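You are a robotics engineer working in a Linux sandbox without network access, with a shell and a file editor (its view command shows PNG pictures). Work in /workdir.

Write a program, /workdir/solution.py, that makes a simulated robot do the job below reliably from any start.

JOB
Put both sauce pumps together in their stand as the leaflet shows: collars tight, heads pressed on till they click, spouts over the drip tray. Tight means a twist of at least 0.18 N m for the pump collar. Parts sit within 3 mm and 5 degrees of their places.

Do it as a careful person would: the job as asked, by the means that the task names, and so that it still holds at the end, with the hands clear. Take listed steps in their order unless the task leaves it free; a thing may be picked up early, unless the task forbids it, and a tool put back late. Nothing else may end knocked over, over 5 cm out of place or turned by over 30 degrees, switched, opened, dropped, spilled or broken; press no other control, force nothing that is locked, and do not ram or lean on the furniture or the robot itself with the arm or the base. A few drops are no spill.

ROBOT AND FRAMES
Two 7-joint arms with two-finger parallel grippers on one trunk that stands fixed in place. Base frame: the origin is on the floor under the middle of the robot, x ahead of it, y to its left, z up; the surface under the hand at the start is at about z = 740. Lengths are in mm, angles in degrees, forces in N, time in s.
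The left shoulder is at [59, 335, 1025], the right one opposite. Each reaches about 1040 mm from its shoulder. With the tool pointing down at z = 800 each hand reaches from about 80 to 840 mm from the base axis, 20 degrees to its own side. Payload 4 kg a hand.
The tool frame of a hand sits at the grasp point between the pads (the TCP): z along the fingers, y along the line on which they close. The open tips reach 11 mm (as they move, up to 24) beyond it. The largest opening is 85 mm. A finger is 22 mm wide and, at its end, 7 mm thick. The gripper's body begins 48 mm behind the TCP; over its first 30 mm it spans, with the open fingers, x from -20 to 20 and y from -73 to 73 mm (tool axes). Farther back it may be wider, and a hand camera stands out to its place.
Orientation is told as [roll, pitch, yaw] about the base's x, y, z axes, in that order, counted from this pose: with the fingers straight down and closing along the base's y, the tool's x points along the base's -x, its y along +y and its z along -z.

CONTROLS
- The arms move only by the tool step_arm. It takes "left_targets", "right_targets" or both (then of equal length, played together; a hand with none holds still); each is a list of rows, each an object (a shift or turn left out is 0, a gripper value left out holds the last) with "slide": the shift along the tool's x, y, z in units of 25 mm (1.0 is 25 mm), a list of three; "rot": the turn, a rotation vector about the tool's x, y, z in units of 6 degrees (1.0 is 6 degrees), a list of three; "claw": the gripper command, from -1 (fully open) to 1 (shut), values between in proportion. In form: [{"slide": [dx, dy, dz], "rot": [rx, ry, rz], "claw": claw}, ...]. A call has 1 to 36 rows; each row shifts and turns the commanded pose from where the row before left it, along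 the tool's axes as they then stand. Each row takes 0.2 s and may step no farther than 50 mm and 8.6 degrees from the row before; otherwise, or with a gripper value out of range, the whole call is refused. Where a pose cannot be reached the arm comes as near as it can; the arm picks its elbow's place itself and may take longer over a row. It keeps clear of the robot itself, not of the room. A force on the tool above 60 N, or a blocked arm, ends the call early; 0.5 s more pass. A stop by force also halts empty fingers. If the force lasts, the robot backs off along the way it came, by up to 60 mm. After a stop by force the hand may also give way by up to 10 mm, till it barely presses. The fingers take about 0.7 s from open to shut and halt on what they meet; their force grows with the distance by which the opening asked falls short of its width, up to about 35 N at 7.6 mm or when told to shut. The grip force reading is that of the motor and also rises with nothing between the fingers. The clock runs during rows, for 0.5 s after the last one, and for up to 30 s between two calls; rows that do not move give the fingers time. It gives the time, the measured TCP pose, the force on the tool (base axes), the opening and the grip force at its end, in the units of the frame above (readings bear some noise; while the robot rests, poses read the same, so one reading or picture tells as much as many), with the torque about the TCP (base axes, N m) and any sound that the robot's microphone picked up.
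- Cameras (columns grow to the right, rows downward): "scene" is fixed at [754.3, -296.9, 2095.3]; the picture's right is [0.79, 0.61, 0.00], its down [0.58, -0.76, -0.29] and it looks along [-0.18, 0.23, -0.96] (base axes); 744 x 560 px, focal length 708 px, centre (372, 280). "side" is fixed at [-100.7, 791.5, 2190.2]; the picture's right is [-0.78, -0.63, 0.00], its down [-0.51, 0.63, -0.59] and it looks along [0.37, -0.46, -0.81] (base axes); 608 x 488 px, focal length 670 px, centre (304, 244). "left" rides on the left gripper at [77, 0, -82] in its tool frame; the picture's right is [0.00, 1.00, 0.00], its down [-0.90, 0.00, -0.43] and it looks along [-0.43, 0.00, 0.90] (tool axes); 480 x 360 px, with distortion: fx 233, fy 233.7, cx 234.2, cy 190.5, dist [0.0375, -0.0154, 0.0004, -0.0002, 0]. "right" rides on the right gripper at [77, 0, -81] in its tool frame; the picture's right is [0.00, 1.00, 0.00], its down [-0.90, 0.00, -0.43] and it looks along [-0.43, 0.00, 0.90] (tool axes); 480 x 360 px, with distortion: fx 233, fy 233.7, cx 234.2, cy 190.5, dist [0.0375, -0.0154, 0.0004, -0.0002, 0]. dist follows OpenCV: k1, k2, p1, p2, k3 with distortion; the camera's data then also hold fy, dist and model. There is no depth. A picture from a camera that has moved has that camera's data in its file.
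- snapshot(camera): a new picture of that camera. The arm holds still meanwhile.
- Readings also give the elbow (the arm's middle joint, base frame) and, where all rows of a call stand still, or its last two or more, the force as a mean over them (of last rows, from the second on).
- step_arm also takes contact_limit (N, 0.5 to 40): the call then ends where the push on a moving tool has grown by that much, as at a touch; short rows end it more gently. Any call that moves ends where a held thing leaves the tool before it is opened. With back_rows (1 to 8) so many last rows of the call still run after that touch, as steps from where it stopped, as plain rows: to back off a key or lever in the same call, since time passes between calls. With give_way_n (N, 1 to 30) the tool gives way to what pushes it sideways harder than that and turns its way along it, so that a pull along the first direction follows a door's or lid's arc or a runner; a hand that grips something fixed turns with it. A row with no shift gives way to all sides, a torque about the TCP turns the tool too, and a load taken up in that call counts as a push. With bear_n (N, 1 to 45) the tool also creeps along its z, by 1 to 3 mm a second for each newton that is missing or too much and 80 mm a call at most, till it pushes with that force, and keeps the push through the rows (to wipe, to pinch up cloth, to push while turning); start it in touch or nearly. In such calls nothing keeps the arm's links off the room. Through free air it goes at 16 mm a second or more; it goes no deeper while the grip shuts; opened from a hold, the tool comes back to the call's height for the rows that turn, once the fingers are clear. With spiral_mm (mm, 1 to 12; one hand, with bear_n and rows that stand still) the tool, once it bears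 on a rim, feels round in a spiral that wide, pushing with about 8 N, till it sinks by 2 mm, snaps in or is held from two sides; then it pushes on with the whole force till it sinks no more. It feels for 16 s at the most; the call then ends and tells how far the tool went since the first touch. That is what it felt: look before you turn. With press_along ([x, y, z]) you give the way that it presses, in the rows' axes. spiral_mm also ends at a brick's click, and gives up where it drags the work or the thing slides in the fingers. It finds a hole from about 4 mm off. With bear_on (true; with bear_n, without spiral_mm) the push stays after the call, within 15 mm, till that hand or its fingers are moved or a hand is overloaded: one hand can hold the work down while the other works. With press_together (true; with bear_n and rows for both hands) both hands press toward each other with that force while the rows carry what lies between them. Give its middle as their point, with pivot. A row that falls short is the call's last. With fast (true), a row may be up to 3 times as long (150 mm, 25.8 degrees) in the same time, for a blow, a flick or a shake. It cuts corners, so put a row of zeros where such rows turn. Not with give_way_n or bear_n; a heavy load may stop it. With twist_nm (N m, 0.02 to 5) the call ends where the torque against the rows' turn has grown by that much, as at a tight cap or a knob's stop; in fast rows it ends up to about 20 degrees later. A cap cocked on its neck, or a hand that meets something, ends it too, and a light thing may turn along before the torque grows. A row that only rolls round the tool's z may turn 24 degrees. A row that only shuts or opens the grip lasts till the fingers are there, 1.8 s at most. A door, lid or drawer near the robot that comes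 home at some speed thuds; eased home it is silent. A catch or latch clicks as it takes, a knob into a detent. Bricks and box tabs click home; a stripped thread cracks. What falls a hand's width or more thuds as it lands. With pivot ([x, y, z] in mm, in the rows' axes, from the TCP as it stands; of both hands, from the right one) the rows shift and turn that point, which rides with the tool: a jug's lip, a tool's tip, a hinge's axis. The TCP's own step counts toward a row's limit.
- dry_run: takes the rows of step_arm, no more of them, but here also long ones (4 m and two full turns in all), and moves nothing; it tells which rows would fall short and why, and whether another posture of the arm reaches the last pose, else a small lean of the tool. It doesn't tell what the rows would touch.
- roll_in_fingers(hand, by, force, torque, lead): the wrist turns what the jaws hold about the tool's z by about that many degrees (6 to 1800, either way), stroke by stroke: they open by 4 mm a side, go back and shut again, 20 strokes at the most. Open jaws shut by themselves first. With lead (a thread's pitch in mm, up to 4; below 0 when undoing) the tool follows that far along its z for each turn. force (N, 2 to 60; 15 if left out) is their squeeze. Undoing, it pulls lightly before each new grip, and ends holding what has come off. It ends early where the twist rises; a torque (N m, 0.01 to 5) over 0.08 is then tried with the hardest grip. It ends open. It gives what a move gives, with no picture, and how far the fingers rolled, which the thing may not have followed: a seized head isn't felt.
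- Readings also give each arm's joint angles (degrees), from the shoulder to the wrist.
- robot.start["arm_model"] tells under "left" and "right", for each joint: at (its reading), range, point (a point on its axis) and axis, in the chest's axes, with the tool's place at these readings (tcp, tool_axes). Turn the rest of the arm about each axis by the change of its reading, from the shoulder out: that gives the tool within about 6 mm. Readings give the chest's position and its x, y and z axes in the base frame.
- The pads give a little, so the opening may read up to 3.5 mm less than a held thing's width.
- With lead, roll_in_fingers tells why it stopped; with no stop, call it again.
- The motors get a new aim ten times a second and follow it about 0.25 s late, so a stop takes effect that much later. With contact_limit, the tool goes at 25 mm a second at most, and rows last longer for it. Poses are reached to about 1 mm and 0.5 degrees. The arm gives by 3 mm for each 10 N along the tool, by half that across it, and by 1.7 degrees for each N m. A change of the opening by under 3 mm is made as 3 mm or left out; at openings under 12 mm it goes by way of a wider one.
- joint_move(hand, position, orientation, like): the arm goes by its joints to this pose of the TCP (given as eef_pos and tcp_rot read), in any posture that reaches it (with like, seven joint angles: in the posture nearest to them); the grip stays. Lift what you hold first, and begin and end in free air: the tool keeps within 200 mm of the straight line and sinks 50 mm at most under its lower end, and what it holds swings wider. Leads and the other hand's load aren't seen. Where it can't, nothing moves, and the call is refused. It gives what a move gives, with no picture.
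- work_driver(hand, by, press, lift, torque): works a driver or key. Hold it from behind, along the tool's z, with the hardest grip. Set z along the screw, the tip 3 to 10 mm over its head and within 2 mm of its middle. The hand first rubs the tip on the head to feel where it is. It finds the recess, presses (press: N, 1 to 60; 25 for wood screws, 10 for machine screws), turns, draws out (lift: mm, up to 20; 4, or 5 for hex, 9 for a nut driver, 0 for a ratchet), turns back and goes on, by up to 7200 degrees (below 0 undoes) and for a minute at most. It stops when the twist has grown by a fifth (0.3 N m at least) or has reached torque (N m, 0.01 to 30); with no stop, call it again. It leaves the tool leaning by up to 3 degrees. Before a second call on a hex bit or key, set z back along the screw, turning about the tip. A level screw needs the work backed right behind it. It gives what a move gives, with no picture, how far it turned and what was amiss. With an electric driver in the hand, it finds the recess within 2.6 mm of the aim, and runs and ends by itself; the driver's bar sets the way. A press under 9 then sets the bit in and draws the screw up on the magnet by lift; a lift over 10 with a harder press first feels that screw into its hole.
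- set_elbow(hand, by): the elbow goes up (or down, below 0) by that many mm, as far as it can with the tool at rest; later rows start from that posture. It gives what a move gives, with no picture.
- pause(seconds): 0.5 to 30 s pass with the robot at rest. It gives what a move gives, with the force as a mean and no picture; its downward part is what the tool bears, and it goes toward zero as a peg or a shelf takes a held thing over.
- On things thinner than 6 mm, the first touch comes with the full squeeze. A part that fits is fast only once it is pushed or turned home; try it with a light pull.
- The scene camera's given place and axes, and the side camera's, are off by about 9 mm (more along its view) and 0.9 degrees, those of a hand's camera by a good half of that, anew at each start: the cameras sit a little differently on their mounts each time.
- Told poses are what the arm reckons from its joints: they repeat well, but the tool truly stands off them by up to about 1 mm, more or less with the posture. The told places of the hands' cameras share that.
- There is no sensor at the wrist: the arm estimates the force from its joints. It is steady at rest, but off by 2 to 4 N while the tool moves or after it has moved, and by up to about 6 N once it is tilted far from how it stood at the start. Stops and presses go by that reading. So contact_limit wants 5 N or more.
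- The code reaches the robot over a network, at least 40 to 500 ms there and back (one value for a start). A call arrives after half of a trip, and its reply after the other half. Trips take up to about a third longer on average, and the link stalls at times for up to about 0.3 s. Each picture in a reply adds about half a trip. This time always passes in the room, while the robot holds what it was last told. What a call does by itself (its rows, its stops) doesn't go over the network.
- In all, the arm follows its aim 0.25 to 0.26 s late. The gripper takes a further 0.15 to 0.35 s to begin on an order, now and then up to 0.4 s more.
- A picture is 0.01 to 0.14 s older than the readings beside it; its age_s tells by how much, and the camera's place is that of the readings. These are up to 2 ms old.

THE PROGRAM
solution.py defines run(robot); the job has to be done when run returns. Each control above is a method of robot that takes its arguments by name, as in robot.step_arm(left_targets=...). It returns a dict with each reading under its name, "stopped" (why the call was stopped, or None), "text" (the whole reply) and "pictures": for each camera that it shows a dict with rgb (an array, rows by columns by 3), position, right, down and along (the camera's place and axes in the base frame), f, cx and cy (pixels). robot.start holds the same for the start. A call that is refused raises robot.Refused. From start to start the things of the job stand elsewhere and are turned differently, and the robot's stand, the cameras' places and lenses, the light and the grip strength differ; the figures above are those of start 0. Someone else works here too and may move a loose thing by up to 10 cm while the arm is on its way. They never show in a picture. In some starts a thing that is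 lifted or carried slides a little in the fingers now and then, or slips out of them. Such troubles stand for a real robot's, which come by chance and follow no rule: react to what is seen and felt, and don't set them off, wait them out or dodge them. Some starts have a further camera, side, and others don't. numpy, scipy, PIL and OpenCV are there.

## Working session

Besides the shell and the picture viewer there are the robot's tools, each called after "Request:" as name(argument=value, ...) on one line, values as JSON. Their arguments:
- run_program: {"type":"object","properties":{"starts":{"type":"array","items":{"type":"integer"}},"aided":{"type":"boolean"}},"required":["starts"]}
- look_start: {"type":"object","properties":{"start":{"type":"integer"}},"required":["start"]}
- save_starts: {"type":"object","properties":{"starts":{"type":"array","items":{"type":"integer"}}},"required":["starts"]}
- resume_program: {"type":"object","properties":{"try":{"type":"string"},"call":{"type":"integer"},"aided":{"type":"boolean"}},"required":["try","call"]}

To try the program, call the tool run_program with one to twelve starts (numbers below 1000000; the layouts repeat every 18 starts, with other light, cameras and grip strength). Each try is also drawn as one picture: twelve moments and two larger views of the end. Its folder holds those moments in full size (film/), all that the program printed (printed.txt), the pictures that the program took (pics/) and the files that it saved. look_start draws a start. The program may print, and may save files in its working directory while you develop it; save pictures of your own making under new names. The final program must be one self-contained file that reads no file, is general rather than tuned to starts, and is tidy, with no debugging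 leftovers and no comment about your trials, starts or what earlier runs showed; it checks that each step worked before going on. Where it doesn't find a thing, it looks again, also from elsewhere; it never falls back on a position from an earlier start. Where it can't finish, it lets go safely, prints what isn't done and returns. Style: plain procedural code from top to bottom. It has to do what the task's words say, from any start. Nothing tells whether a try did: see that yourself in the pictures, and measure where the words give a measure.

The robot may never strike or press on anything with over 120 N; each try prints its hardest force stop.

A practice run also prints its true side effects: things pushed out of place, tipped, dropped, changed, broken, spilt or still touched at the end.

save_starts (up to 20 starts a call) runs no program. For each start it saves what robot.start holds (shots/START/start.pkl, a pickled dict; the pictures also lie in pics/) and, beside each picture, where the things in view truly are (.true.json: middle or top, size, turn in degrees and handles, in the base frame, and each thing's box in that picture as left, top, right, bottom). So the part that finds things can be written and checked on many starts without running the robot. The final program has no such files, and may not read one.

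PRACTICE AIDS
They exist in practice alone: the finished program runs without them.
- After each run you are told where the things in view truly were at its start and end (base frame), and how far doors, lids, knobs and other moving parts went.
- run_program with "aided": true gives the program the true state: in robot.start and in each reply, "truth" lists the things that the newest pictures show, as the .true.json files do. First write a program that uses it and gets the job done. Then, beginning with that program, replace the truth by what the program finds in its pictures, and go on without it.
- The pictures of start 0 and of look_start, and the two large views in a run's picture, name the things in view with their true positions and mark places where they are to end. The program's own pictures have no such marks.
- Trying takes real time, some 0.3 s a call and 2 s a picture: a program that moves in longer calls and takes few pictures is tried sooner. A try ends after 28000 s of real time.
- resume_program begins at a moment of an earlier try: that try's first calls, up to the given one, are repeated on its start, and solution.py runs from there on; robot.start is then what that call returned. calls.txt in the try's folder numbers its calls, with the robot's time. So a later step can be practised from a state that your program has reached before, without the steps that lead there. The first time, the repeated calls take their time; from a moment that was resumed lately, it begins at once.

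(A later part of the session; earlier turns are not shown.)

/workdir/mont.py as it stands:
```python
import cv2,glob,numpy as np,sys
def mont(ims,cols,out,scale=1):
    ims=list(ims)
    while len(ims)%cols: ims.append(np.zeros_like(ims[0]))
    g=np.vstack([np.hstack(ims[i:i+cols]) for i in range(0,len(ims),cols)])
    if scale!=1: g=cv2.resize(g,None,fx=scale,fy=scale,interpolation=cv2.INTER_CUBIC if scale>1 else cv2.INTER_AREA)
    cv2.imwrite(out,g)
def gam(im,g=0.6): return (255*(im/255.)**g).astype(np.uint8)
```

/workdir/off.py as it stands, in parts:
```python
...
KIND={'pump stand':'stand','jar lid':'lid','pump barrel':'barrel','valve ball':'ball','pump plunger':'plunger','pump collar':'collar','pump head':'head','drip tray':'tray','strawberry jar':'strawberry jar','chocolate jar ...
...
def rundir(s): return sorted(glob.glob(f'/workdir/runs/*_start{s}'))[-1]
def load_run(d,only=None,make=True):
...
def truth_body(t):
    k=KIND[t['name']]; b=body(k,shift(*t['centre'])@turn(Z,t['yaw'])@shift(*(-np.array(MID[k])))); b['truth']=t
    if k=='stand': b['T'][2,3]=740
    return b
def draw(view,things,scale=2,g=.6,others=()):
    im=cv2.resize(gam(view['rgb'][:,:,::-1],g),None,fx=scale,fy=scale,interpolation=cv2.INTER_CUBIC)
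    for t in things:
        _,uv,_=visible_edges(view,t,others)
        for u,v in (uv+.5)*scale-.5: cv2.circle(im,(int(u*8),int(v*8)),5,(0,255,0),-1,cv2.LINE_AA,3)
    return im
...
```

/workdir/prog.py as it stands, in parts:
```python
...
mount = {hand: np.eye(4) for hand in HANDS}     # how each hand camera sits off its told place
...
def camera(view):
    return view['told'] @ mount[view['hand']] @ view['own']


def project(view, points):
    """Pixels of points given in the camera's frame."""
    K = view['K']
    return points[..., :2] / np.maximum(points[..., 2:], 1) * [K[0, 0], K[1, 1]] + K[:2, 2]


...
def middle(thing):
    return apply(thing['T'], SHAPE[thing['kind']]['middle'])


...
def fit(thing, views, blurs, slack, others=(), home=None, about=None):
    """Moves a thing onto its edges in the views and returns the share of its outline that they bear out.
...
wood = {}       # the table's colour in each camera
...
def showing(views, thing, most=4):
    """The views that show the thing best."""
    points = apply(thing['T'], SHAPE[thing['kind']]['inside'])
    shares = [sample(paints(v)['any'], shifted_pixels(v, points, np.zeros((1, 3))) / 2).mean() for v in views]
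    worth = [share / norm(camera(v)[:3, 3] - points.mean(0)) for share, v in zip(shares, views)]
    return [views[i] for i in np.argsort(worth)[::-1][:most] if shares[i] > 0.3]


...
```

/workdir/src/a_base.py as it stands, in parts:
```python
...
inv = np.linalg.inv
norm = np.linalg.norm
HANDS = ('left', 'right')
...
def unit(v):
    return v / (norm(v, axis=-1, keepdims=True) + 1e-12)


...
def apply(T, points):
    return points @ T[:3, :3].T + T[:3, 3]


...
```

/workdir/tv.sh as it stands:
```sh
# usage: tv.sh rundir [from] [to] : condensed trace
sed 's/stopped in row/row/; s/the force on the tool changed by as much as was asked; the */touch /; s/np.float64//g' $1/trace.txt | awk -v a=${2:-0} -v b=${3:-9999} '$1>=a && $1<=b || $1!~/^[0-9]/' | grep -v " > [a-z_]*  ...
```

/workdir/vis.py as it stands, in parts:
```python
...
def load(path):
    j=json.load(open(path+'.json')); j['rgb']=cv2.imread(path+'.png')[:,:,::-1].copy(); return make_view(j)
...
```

```bash
cd /workdir && rm -f v/a.png; cat >> off.py <<'E'
def pic(d,n):
    """view of the n-th picture (1-based, as pN in trace) with the mounts of that run"""
    st=pickle.load(open(sorted(glob.glob(d+'/state*.pkl'))[0],'rb')); mount.update(st['mount']); wood.update(st['wood'])
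    return load_run(d,lambda i:i==n-1)[0][0]
def zoom(v,point,size=300,scale=3,g=.5,things=()):
    im=draw(v,things,scale,g); c=project(v,apply(inv(camera(v)),np.array(point,float)))
    return cv2.getRectSubPix(im,(size,size) if np.isscalar(size) else size,tuple(float(x) for x in c*scale))
E
python - <<'E'
from off import *
ims=[]
for s,n in ((102,66),(102,106),(102,107),(103,75),(103,115),(100,71),(100,72),(107,75)):
    v=pic(f'runs/015_start{s}',n); p=apply(v['tool'],np.array([0,0,35.]))
    ims.append(zoom(v,p,(330,560),4))
mont(ims,4,'v/a.png',1)
E
```

```text
(no output)
```

View /workdir/v/a.png

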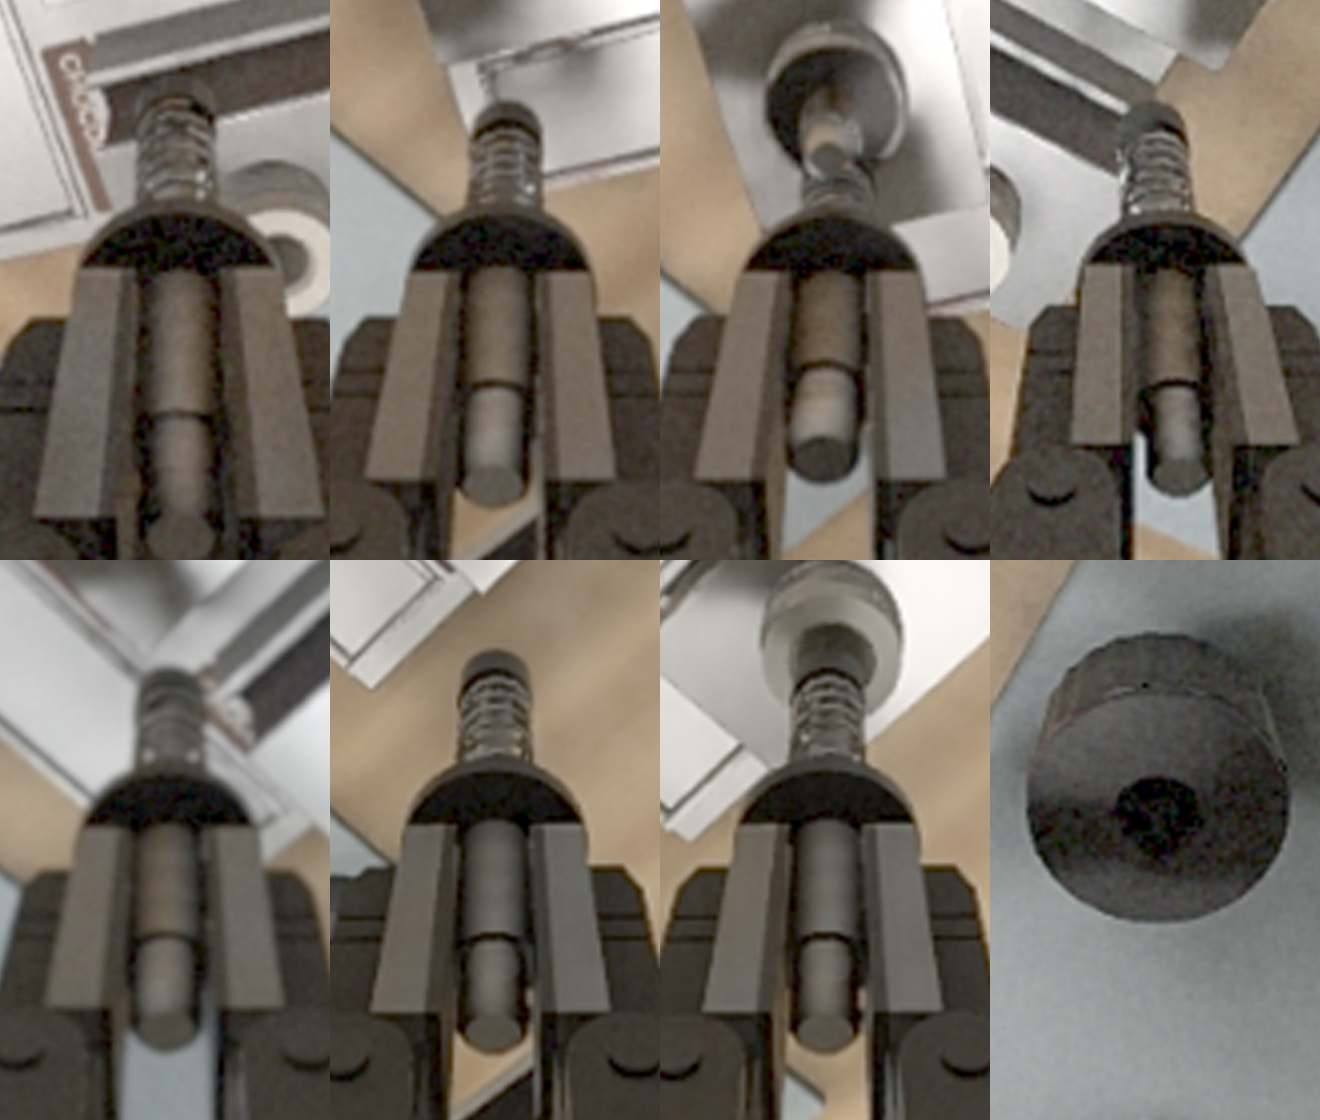

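```bash
cd /workdir && for s in 100 101 102 103 104 105 106 107 109; do echo "--- $s"; ./tv.sh runs/015_start$s | awk '/== install/{k=$6" "$7} /left the tool|carry False|pick False|insert False|spiral|tighten \(.*False|NONE/{print k,$0}' | cut -c1-150 | head -7; done; echo; ./tv.sh runs/015_start109 190 236 | cut -c1-180
```

```text
--- 100
plunger   275 p82   439.8 < pick False w 85.3 23.9 
--- 101
--- 102
plunger   328 p108  636.0   ! step_arm left {'bear_n': 10, 'spiral_mm': 4} row 4 (left hand): it sank and bears again, or is held from two sides; the 
plunger   332 p109  654.6   ! step_arm left {'bear_n': 10, 'spiral_mm': 4} None [] [404.7, 28.8, 950.6] F [-2.5, 1.6, 7.4] w 10.8
plunger   336 p110  676.3   ! step_arm left {'bear_n': 10, 'spiral_mm': 4} row 4 (left hand): it sank and bears again, or is held from two sides; the 
plunger   340 p111  695.9   ! step_arm left {'bear_n': 10, 'spiral_mm': 4} None [] [406.9, 35.6, 927.8] F [-4.1, 0.0, 8.4] w 10.8
plunger   340 p111  713.3 < insert False w 10.8 85.2 
plunger   358 p118  749.2 < make_plan NONE cpu 2
--- 103
barrel   144 p45   310.6   ! step_arm right {} row 3 (right hand): the held thing left the tool; the commanded pose is now the [] [521.0, -328.4, 963.
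barrel   144 p45   312.0 < carry False w 45.1 0.0 
plunger   363 p117  727.1   ! step_arm left {'bear_n': 10, 'spiral_mm': 4} row 4 (left hand): it sank and bears again, or is held from two sides; the 
plunger   367 p118  746.2   ! step_arm left {'bear_n': 10, 'spiral_mm': 4} None [] [551.6, -82.0, 949.4] F [-1.3, 0.8, 9.7] w 10.9
plunger   371 p119  767.3   ! step_arm left {'bear_n': 10, 'spiral_mm': 4} None [] [552.5, -73.9, 949.7] F [-3.5, 1.4, 10.1] w 10.9
plunger   375 p120  788.4   ! step_arm left {'bear_n': 10, 'spiral_mm': 4} None [] [556.6, -72.4, 950.8] F [-5.5, -0.1, 10.1] w 11.2
plunger   375 p120  805.9 < insert False w 11.2 84.8 
--- 104
chocolate jar  118 p44   278.8 < pick False w 66.6 67.3 
chocolate jar  135 p51   311.4 < make_plan NONE 
--- 105
--- 106
lid   124 p40   260.4   ! step_arm right {} row 7 (right hand): the held thing left the tool; the commanded pose is now the ['heard: thud'] [572.5, -2
lid   125 p40   263.8 < carry False w 45.2 0.0 
lid   162 p52   326.8   ! step_arm right {'bear_n': 10, 'spiral_mm': 4} row 4 (right hand): it sank and bears again, or is held from two sides; the co
--- 107
head   344 p93   777.6   ! step_arm left {'bear_n': 10, 'spiral_mm': 4} None [] [502.9, -24.1, 921.7] F [0.9, -0.8, 8.5] w 33.1
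head   364 p101  832.2 < make_plan NONE 
--- 109
chocolate jar   97 p33   189.5   ! step_arm right {'bear_n': 10, 'spiral_mm': 4} None [] [539.4, 13.2, 856.8] F [0.9, 0.5, 8.4] w 54.0
chocolate jar  101 p34   209.4   ! step_arm right {'bear_n': 10, 'spiral_mm': 4} None [] [537.1, 3.8, 853.7] F [-3.6, 4.7, 6.5] w 54.0
chocolate jar  105 p35   229.4   ! step_arm right {'bear_n': 10, 'spiral_mm': 4} None [] [538.8, 12.2, 825.7] F [-1.1, -11.9, 10.3] w 54.0
lid   118 p38   263.6   ! step_arm right {} row 7 (right hand): the held thing left the tool; the commanded pose is now the ['heard: thud'] [510.7, -1
lid   118 p38   265.5 < carry False w 67.2 0.0 
barrel   230 p68   446.2   ! step_arm left {'bear_n': 10, 'spiral_mm': 4} None [] [447.8, 63.7, 933.2] F [0.6, -1.1, 5.7] w 29.5
barrel   234 p69   466.2   ! step_arm left {'bear_n': 10, 'spiral_mm': 4} None [] [455.3, 65.6, 929.8] F [-0.3, 0.8, 5.9] w 28.8

 192 p60   371.6 < refit True barrel [539.6  15.9 806.6] yaw -21 tilt 1.2 sc 0.57 | err [-1.4  0.9  0.6] tyaw 179.0 ttilt 0 
 192 p60   371.6 == install barrel
 194 p60   390.1 < make_plan left price 33.2 tilt 90 w 22 DETOUR at [661.6 153.9 752.3] cpu 15
 197 p61   395.1   < refit True barrel [653.7 156.2 748.2] yaw 82 tilt 89.0 sc 0.88 | err [-1.3  0.2 -4.8] tyaw -111.0 ttilt 87 
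 199 p62   396.7   < refit True barrel [654.8 156.  751.6] yaw 111 tilt 85.8 sc 0.74 | err [-0.2  0.  -1.4] tyaw -111.0 ttilt 87 
 199 p62   396.7   < refit True barrel [654.5 156.1 751.1] yaw 108 tilt 86.2 sc 0.77 | err [-0.5  0.1 -1.9] tyaw -111.0 ttilt 87 
 201 p62   400.6 < pick True w 21.5 42.8 
 203 p62   407.1 < carry True w 21.5 42.8 
 204 p63   407.1   in hand True moved(tool) [ 0.   0.6 -1.5] [-0.1  0.2  0.3] w 21.5 barrel [660.4 173.8 887.5] yaw -92 tilt 86.8 sc 0.71 | err [ 0.4 -0.2 -0.5] tyaw -1.0 ttilt 88
 206 p63   410.2 < put_down None w 21.5 42.8 
 209 p63   412.8 < make_plan left price 16.1 tilt 75 w 30  at [660.  180.  753.7] 
 213 p64   423.2   < refit True barrel [659.  174.  751.2] yaw 90 tilt 85.0 sc 0.94 | err [ 1.   1.  -1.8] tyaw -1.0 ttilt 87 
 215 p65   424.8   < refit True barrel [659.  173.9 751.7] yaw 90 tilt 83.8 sc 0.95 | err [ 1.   0.9 -1.3] tyaw -1.0 ttilt 87 
 215 p65   424.8   < refit True barrel [659.  174.  751.7] yaw 90 tilt 83.9 sc 0.96 | err [ 1.   1.  -1.3] tyaw -1.0 ttilt 87 
 217 p65   428.7 < pick True w 30.0 42.8 
 221 p65   440.1 < carry True w 30.0 42.8 
 222 p66   440.1   in hand True moved(tool) [-0.8  0.8  0.9] [-0.1 -1.9  0. ] w 30.0 barrel [446.8   6.8 919.2] yaw -96 tilt 2.2 sc 0.55 | err [ 0.8 -2.2  1.2] tyaw 138.0 ttilt 3
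 222 p66   440.1   < refit None lid [450.1  47.7 831.9] yaw -21 tilt 0.3 sc 0.88 | err [ 0.1  0.7 -0.1] tyaw 159.0 ttilt 0 
 225 p67   442.2   in hand True moved(tool) [-0.1 -0.1  0.1] [ 0.   0.3 -0.2] w 30.0 barrel [449.7  47.2 897.1] yaw -96 tilt 0.2 sc 0.52 | err [ 0.7 -2.8  1.1] tyaw 137.0 ttilt 5
 226 p67   442.2   ! step_arm left {'contact_limit': 6} row 3 (left hand): touch c [] [451.1, 63.5, 938.0] F [0.7, 1.0, -1.6] w 30.0
 228 p68   444.7   in hand True moved(tool) [ 0.1 -0.2 -1. ] [ 0.   2.2 -0.1] w 30.0 barrel [450.1  49.  897.5] yaw -96 tilt 2.0 sc 0.54 | err [ 0.1 -2.   0.5] tyaw 137.0 ttilt 6
 229 p68   444.7   ! step_arm left {'contact_limit': 6} row 3 (left hand): touch c [] [450.7, 62.9, 937.3] F [-0.3, 0.9, -2.2] w 30.0
 230 p68   446.2   ! step_arm left {'bear_n': 10, 'spiral_mm': 4} None [] [447.8, 63.7, 933.2] F [0.6, -1.1, 5.7] w 29.5
 232 p69   464.4   in hand True moved(tool) [1.4 0.4 3.6] [-0.1  0.   0.1] w 29.5 barrel [449.8  46.4 890.4] yaw -96 tilt 0.7 sc 0.42 | err [-0.2 -7.6 -5.6] tyaw 143.0 ttilt 9
 233 p69   464.4   ! step_arm left {'contact_limit': 6} row 4 (left hand): touch c [] [450.9, 66.2, 933.8] F [0.5, 0.2, -1.9] w 29.5
 234 p69   466.2   ! step_arm left {'bear_n': 10, 'spiral_mm': 4} None [] [455.3, 65.6, 929.8] F [-0.3, 0.8, 5.9] w 28.8
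 236 p70   484.4   in hand True moved(tool) [ 0.1 -0.3 -2. ] [0.2 2.4 0.9] w 28.8 barrel [452.   51.9 893.6] yaw -96 tilt 3.0 sc 0.36 | err [ 1.  -6.1 -8.4] tyaw 156.0 ttilt 11
```

```bash
cd /workdir && rm -f v/a.png; python - <<'E'
from off import *
ims=[]
for s,n in ((109,66),(109,67),(109,31),(109,32),(109,33),(109,34)):
    v=pic(f'runs/015_start{s}',n); ims.append(draw(v,[],1.3,.55))
mont(ims,3,'v/a.png',1)
E
./tv.sh runs/015_start109 76 108 | cut -c1-190
```

```text
  76 p28   160.1 < refit True strawberry jar [450.8  48.1 785.6] yaw -21 tilt 0.2 sc 0.82 | err [ 0.8  1.1 -1.4] tyaw -21.0 ttilt 0 
  76 p28   160.1 == install chocolate jar
  78 p28   166.1 < make_plan right price 1.2 tilt 15 w 54  at [ 615.  -333.3  780.6] 
  82 p29   171.9   < refit True chocolate jar [ 616.9 -332.9  786.6] yaw 82 tilt 10.8 sc 0.69 | err [-2.1  0.1 -0.4] tyaw 82.0 ttilt 13 
  82 p29   171.9   < refit True barrel [ 585.9 -214.6  796.6] yaw 0 tilt 1.1 sc 0.83 | err [-3.1  1.4  0.6] tyaw 156.0 ttilt 0 
  84 p30   173.0   < refit True chocolate jar [ 616.1 -332.8  786.4] yaw 82 tilt 11.6 sc 0.70 | err [-2.9  0.2 -0.6] tyaw 82.0 ttilt 13 
  84 p30   173.0   < refit True barrel [ 586.1 -215.1  796.3] yaw 0 tilt 2.1 sc 0.90 | err [-2.9  0.9  0.3] tyaw 156.0 ttilt 0 
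  84 p30   173.0   < refit True chocolate jar [ 616.4 -332.8  786.6] yaw 82 tilt 11.4 sc 0.67 | err [-2.6  0.2 -0.4] tyaw 82.0 ttilt 13 
  86 p30   177.7 < pick True w 67.2 54.0 
  88 p30   182.4 < carry True w 67.2 54.0 
  89 p31   182.4   in hand True moved(tool) [-3.9 -1.2  2. ] [ 0.8 -7.1  0.2] w 54.0 chocolate jar [524.4 -25.2 907.8] yaw 159 tilt 7.1 sc 0.45 | err [-2.6 -4.2 -4.2] tyaw 159.0 ttilt 1
  89 p31   182.4   < refit True stand [479.9  -2.9 762.6] yaw -21 tilt 0.5 sc 0.76 | err [-2.1  1.1  0.6] tyaw -21.0 ttilt 0 
  92 p32   184.9   in hand True moved(tool) [ 0.2 -0.5  0.6] [-0.4  0.1  0.3] w 54.0 chocolate jar [537.6  15.3 830. ] yaw 159 tilt 0.5 sc 0.58 | err [-3.4 -3.7 -2. ] tyaw 159.0 ttilt 6
  93 p32   184.9   ! step_arm right {'contact_limit': 6} row 4 (right hand): touch [] [537.8, 9.9, 858.9] F [-1.6, -0.8, 1.7] w 54.0
  95 p33   187.7   in hand True moved(tool) [ 0.1 -0.2  1. ] [-0.1 -0.1 -0.1] w 54.0 chocolate jar [537.9  15.1 830.1] yaw 159 tilt 0.0 sc 0.55 | err [-3.1 -2.9 -2.9] tyaw 160.0 ttilt 5
  96 p33   187.7   ! step_arm right {'contact_limit': 6} row 4 (right hand): touch [] [538.1, 9.3, 858.8] F [-0.1, -0.9, 1.5] w 54.0
  97 p33   189.5   ! step_arm right {'bear_n': 10, 'spiral_mm': 4} None [] [539.4, 13.2, 856.8] F [0.9, 0.5, 8.4] w 54.0
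  99 p34   207.6   in hand True moved(tool) [ 2.4 -0.5 -1.2] [0.  1.5 0.1] w 54.0 chocolate jar [536.4  15.5 827.5] yaw 159 tilt 0.9 sc 0.41 | err [-3.6 -2.5 -0.5] tyaw 159.0 ttilt 8
 100 p34   207.6   ! step_arm right {'contact_limit': 6} row 4 (right hand): touch [] [538.4, 8.2, 857.6] F [-1.9, 1.1, 2.6] w 54.0
 101 p34   209.4   ! step_arm right {'bear_n': 10, 'spiral_mm': 4} None [] [537.1, 3.8, 853.7] F [-3.6, 4.7, 6.5] w 54.0
 103 p35   227.5   in hand True moved(tool) [5.  0.3 1.1] [ 0.1 10.3 -0.1] w 54.0 chocolate jar [540.4  14.7 827.2] yaw 159 tilt 9.2 sc 0.56 | err [-2.6 -0.3 -0.8] tyaw 159.0 ttilt 9
 104 p35   227.5   ! step_arm right {'contact_limit': 6} row 4 (right hand): touch [] [539.5, 10.6, 857.3] F [-0.6, -0.3, 0.5] w 54.0
 105 p35   229.4   ! step_arm right {'bear_n': 10, 'spiral_mm': 4} None [] [538.8, 12.2, 825.7] F [-1.1, -11.9, 10.3] w 54.0
 105 p35   248.6 < insert True w 67.2 54.0 
 108 p36   251.5 < refit True chocolate jar [537.5  14.2 785.3] yaw -21 tilt 0.1 sc 0.64 | err [-2.5  0.2 -1.7] tyaw 159.0 ttilt 0 
 108 p36   251.5 == install lid
```

View /workdir/v/a.png

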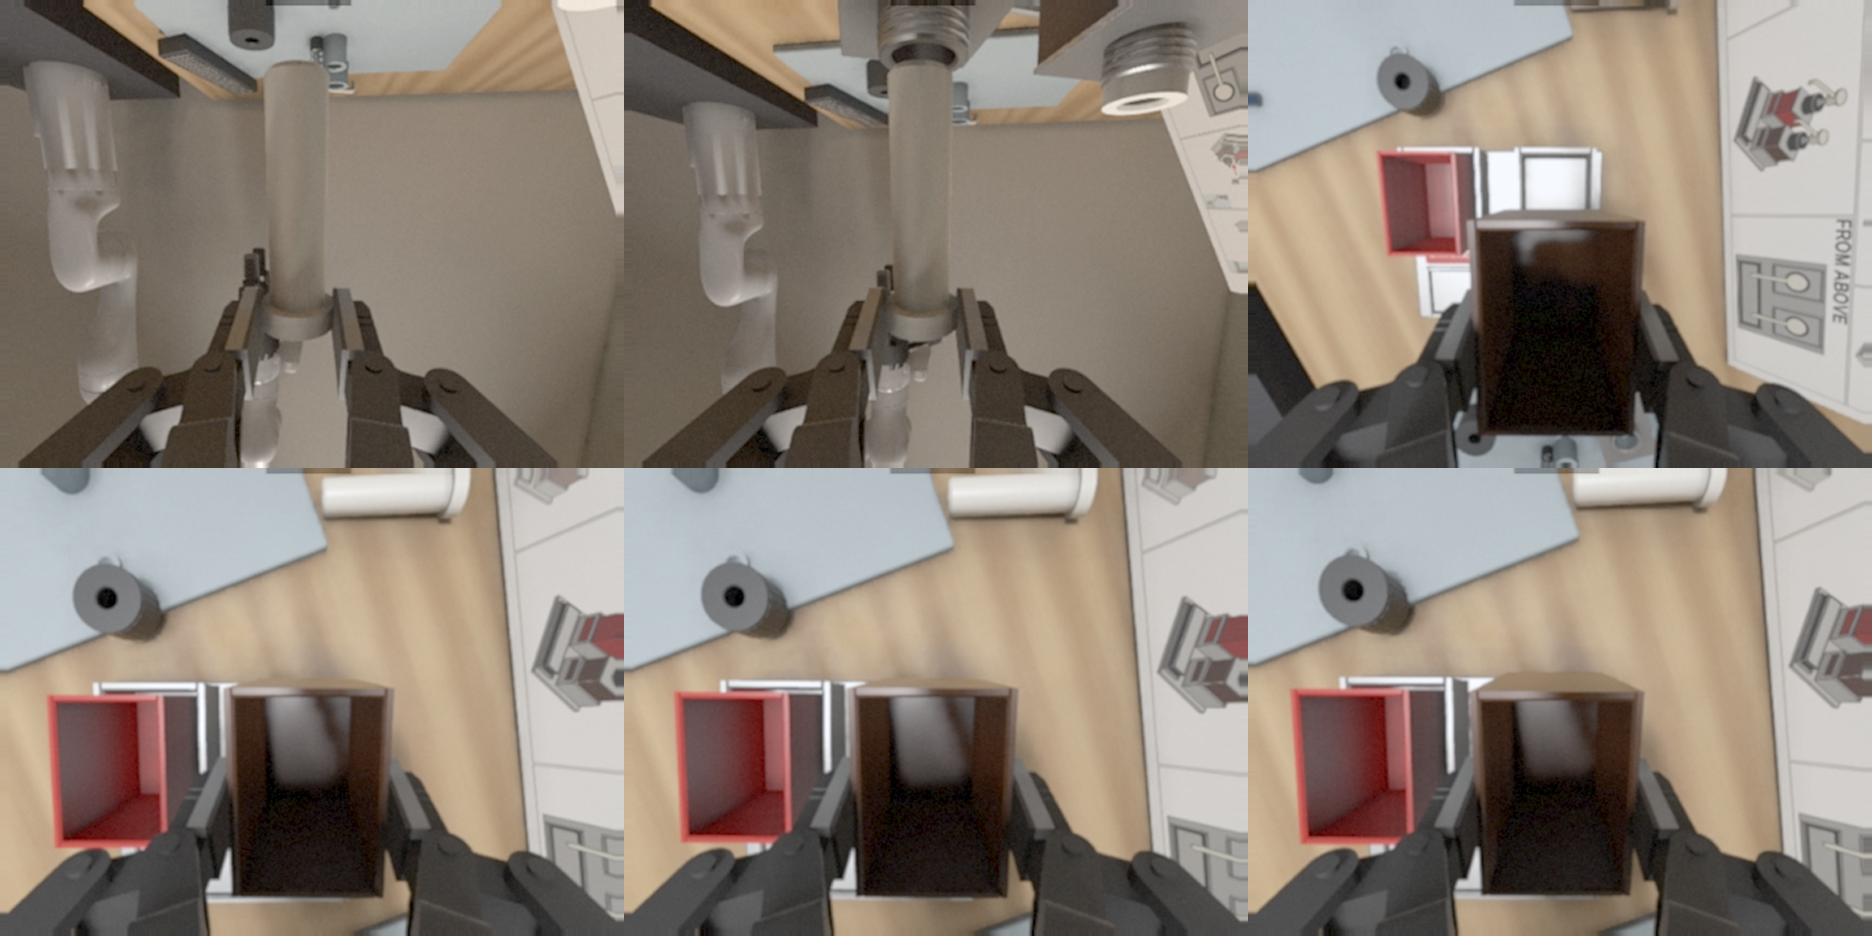

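```bash
cd /workdir && cat > t19.py <<'E'
from off import *
for s in map(int,sys.argv[1:]):
    d=rundir(s); st=pickle.load(open(sorted(glob.glob(d+'/state*.pkl'))[0],'rb')); mount.update(st['mount']); wood.update(st['wood'])
    V,tr=load_run(d,lambda i:i<62)
    E={h:[] for h in HANDS}
    for v in V:
        B=[truth_body(t) for t in v['truth'] if t['name'] in KIND and t.get('tilt',0)==0 and t['foot_top_z'][0]<752 and KIND[t['name']] in('stand','collar','lid','head','ball')]
        for b in B:
            if b['kind']!='ball' and b['kind']!='stand': b['T'][2,3]=b['truth']['foot_top_z'][0]
            if not showing([v],b) or norm(camera(v)[:3,3]-middle(b))>330: continue
            c=dict(b); sup=fit(c,[v],(3,2,2,1.5,1,1,.7),(5,5,.2,.1,.1,1),B)
            if sup>.6:
                e=middle(c)-middle(b); E[v['hand']].append(np.r_[e[:2],v['tool'][:3,0][:2],v['tool'][:3,2][:2],v['tool'][:2,3]])
    for h in HANDS:
        a=np.array(E[h]); x=unit(a[:,2:4]); y=x[:,::-1]*[-1,1]
        A=np.vstack([np.c_[np.ones(len(a)),0*a[:,0],x[:,0],y[:,0]],np.c_[0*a[:,0],np.ones(len(a)),x[:,1],y[:,1]]]); b=np.r_[a[:,0],a[:,1]]
        p=np.linalg.lstsq(A,b,rcond=None)[0]
        print(s,h,len(a),'rms',np.sqrt((b**2).mean()).round(2),'base',p[:2],'tool',p[2:],'rest',np.sqrt(((b-A@p)**2).mean()).round(2))
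E
python t19.py 100 101 102 103 > /tmp/o1 & sleep 1; python t19.py 105 106 107 109; wait; cat /tmp/o1
```

```text
105 left 39 rms 0.43 base [ 0.45 -0.1 ] tool [-0.28  0.25] rest 0.36
105 right 36 rms 2.38 base [-0.92  3.36] tool [ 0.32 -0.41] rest 0.73
106 left 34 rms 0.71 base [-0.07 -0.48] tool [0.12 0.55] rest 0.6
106 right 56 rms 1.58 base [0.75 2.17] tool [-0.24 -0.47] rest 0.46
107 left 54 rms 1.29 base [-0.82  1.47] tool [ 0.14 -0.67] rest 0.73
107 right 53 rms 1.54 base [ 0.01 -2.38] tool [-0.21  0.77] rest 0.62
109 left 28 rms 0.64 base [0.59 0.24] tool [-0.4  -0.15] rest 0.47
109 right 58 rms 1.68 base [-2.41  0.59] tool [ 0.29 -0.19] rest 0.42
100 left 41 rms 0.78 base [-0.06 -0.77] tool [0.27 0.05] rest 0.52
100 right 47 rms 1.16 base [0.31 1.49] tool [-0.27 -0.57] rest 0.74
101 left 34 rms 0.45 base [ 0.21 -0.33] tool [-0.08  0.41] rest 0.31
101 right 33 rms 1.42 base [0.84 1.93] tool [-0.08 -0.24] rest 0.41
102 left 23 rms 0.56 base [-0.28 -0.29] tool [0.15 0.19] rest 0.48
102 right 46 rms 1.52 base [ 2.24 -0.73] tool [-0.56  0.21] rest 0.57
103 left 13 rms 0.64 base [-0.63  0.73] tool [ 0.45 -0.  ] rest 0.36
103 right 46 rms 0.95 base [1.43 0.09] tool [-0.3  0.1] rest 0.32
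```

```bash
cd /workdir && ls && wc -l src/*.py && cat src/a_base.py src/b_arm.py
```

```text
__pycache__
bodies.pkl
body.py
build.sh
cal.pkl
col.pkl
dev.py
g1.pkl
g1.py
g2.py
g3.pkl
g3.py
g4.py
geo.py
lib0.py
lib1.py
mont.py
off.py
ortho.py
par.sh
pics
prog.py
rec.py
runs
shots
solution.py
src
start0
t1.py
t10.py
t11.py
t12.py
t13.py
t14.py
t15.py
t16.py
t17.py
t18.py
t19.py
t2.py
t3.py
t4.py
t5.py
t6.py
t7.py
t8.py
t9.py
tv.sh
v
vis.py
   70 src/a_base.py
  108 src/b_arm.py
  172 src/c_shape.py
  171 src/d_see.py
  235 src/e_find.py
  259 src/f_plan.py
  400 src/g_job.py
 1415 total
"""Assembles the two sauce pumps in their stand, in the order of the leaflet.

Parts are found and measured by fitting their outlines to pictures of the hand cameras.
Lengths are in mm, angles in degrees; a pose is a 4 x 4 matrix in the base frame.
"""
import itertools

import cv2
import numpy as np
from scipy.spatial import cKDTree
from scipy.spatial.transform import Rotation

X, Y, Z = np.eye(3)
inv = np.linalg.inv
norm = np.linalg.norm

HANDS = ('left', 'right')
SIDE = {'left': 1, 'right': -1}
OTHER = {'left': 'right', 'right': 'left'}
TABLE = 740.0


# ---------------------------------------------------------------- poses

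def unit(v):
    return v / (norm(v, axis=-1, keepdims=True) + 1e-12)


def shift(x=0.0, y=0.0, z=0.0):
    T = np.eye(4)
    T[:3, 3] = x, y, z
    return T


def turn(axis, degrees):
    T = np.eye(4)
    T[:3, :3] = cv2.Rodrigues(np.radians(degrees) * np.asarray(axis, float))[0]
    return T


def frame(x_axis, z_axis, origin):
    T = shift(*origin)
    T[:3, :3] = np.stack([x_axis, np.cross(z_axis, x_axis), z_axis], 1)
    return T


def nudge(d):
    """The pose of a small motion: three shifts, then a rotation vector in degrees."""
    return shift(*d[:3]) @ turn(d[3:], 1)


def motion(T):
    """The inverse of nudge."""
    return np.r_[T[:3, 3], Rotation.from_matrix(T[:3, :3]).as_rotvec(degrees=True)]


def apply(T, points):
    return points @ T[:3, :3].T + T[:3, 3]


def angle(a, b):
    return np.degrees(np.arccos(np.clip((unit(a) * unit(b)).sum(-1), -1, 1)))


def lattice(*ranges):
    return np.array(list(itertools.product(*ranges)), float)


DOWN = turn(Y, 180)

# ---------------------------------------------------------------- arms

robot = None
reading = {}    # the newest readings
aim = {}        # the pose that each hand has been told to take
replies = []    # the text of every reply


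def call(name, **arguments):
    reading.update(getattr(robot, name)(**arguments))
    replies.append(reading['text'])
    return reading


def tool(hand):
    T = shift(*reading[hand + '_eef_pos'])
    T[:3, :3] = Rotation.from_euler('xyz', reading[hand + '_tcp_rot'], degrees=True).as_matrix()
    return T @ DOWN


def forearm(hand, point, along):
    """Wrist, stretch of the arm and direction of the forearm, with the elbow up."""
    shoulder = np.array([59, 335 * SIDE[hand], 1025])
    wrist = point - 309.5 * along
    stretch = norm(wrist - shoulder, axis=-1, keepdims=True)
    out = (wrist - shoulder) / stretch
    ahead = np.minimum((421 ** 2 - 314.5 ** 2 + stretch ** 2) / (2 * stretch), 420)
    elbow = shoulder + ahead * out + np.sqrt(421 ** 2 - ahead ** 2) * unit(Z - out[..., 2:] * out)
    return wrist, stretch[..., 0], unit(wrist - elbow)


def wrist_roll(hand, T):
    direction = forearm(hand, T[..., :3, 3], T[..., :3, 2])[2]
    x, y = (direction * T[..., :3, 0]).sum(-1), (direction * T[..., :3, 1]).sum(-1)
    return (90 - np.degrees(np.arctan2(-x, y))) % 360 - 180


def pose_with_roll(hand, point, along, roll):
    hinge = unit(np.cross(forearm(hand, point, along)[2], along))
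    return frame(hinge, along, point) @ turn(Z, roll + 90)


def rows_through(start, poses, step=40.0, swing=8.0):
    rows = []
    for goal in poses:
        d = motion(inv(start) @ goal)
        count = int(max(1, np.ceil(norm(d[:3]) / step), np.ceil(norm(d[3:]) / swing)))
        for i in range(count):
            slide = d[:3] @ turn(d[3:], i / count)[:3, :3] / count
            rows.append({'slide': (slide / 25).tolist(), 'rot': (d[3:] / count / 6).tolist()})
        start = goal
    return rows


def move(hand, *poses, step=40.0, **options):
    """Goes through the poses on straight lines; returns why the arm stopped early, or None."""
    rows = rows_through(aim[hand], poses, step) + [{}]
    for i in range(0, len(rows), 36):
        stopped = call('step_arm', **{hand + '_targets': rows[i:i + 36]}, **options)['stopped']
        if stopped:
            break
    error = motion(inv(poses[-1]) @ tool(hand))
    if stopped or 'bear_n' in options or norm(error[:3]) > 3 or norm(error[3:]) > 2:
        aim[hand] = tool(hand)
    else:
        aim[hand] = poses[-1] @ nudge(0.3 * error)
    return stopped


def set_fingers(hand, width):
    call('step_arm', **{hand + '_targets': [{'claw': float(np.clip(1 - 2 * width / 85, -1, 1))}, {}]})
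    return reading[hand + '_width']


def sweep(hand, start, goal, roll=None):
    """Poses on the straight way to a goal, turning the way round that the wrist allows; roll is its angle at the start."""
    rolls = wrist_roll(hand, start), wrist_roll(hand, goal)
    if roll is not None:
        rolls = rolls[0] + 360 * round((roll - rolls[0]) / 360), rolls[1]
    count = int(1 + max(norm(goal[:3, 3] - start[:3, 3]) / 34, abs(rolls[1] - rolls[0]) / 6.5,
                        angle(start[:3, 2], goal[:3, 2]) / 5))
    return [pose_with_roll(hand, start[:3, 3] * (1 - t) + goal[:3, 3] * t,
                           unit(start[:3, 2] * (1 - t) + goal[:3, 2] * t), rolls[0] * (1 - t) + rolls[1] * t)
            for t in np.arange(1, count + 1) / count]


def strain(hand, T):
    """How near each of the poses lies to the limits of the arm; infinite beyond them."""
    _, stretch, direction = forearm(hand, T[..., :3, 3], T[..., :3, 2])
    bend, roll = angle(direction, T[..., :3, 2]), abs(wrist_roll(hand, T))
    over = np.array([(stretch - 680) / 25, (bend - 85) / 10, (35 - bend) / 12, (roll - 100) / 25])
    within = (280 < stretch) & (stretch < 728) & (bend < 106) & (roll < 160)
    return np.where(within, (over.clip(0) ** 2).sum(0) + roll / 200, np.inf)


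def in_reach(hand, poses):
    rows = rows_through(aim[hand], poses, 5000, 360)
    return 'fall short' not in robot.dry_run(**{hand + '_targets': rows})['text']


def keep_elbow_up(hand):
    T = tool(hand)
    wrist, _, direction = forearm(hand, T[:3, 3], T[:3, 2])
    off = np.array(reading[hand + '_elbow']) - (wrist - 314.5 * direction)
    if norm(off) > 70 or off[1] * SIDE[hand] > 40:
        call('set_elbow', hand=hand, by=max(-off[2], 0) + 10)
        aim[hand] = tool(hand)
```

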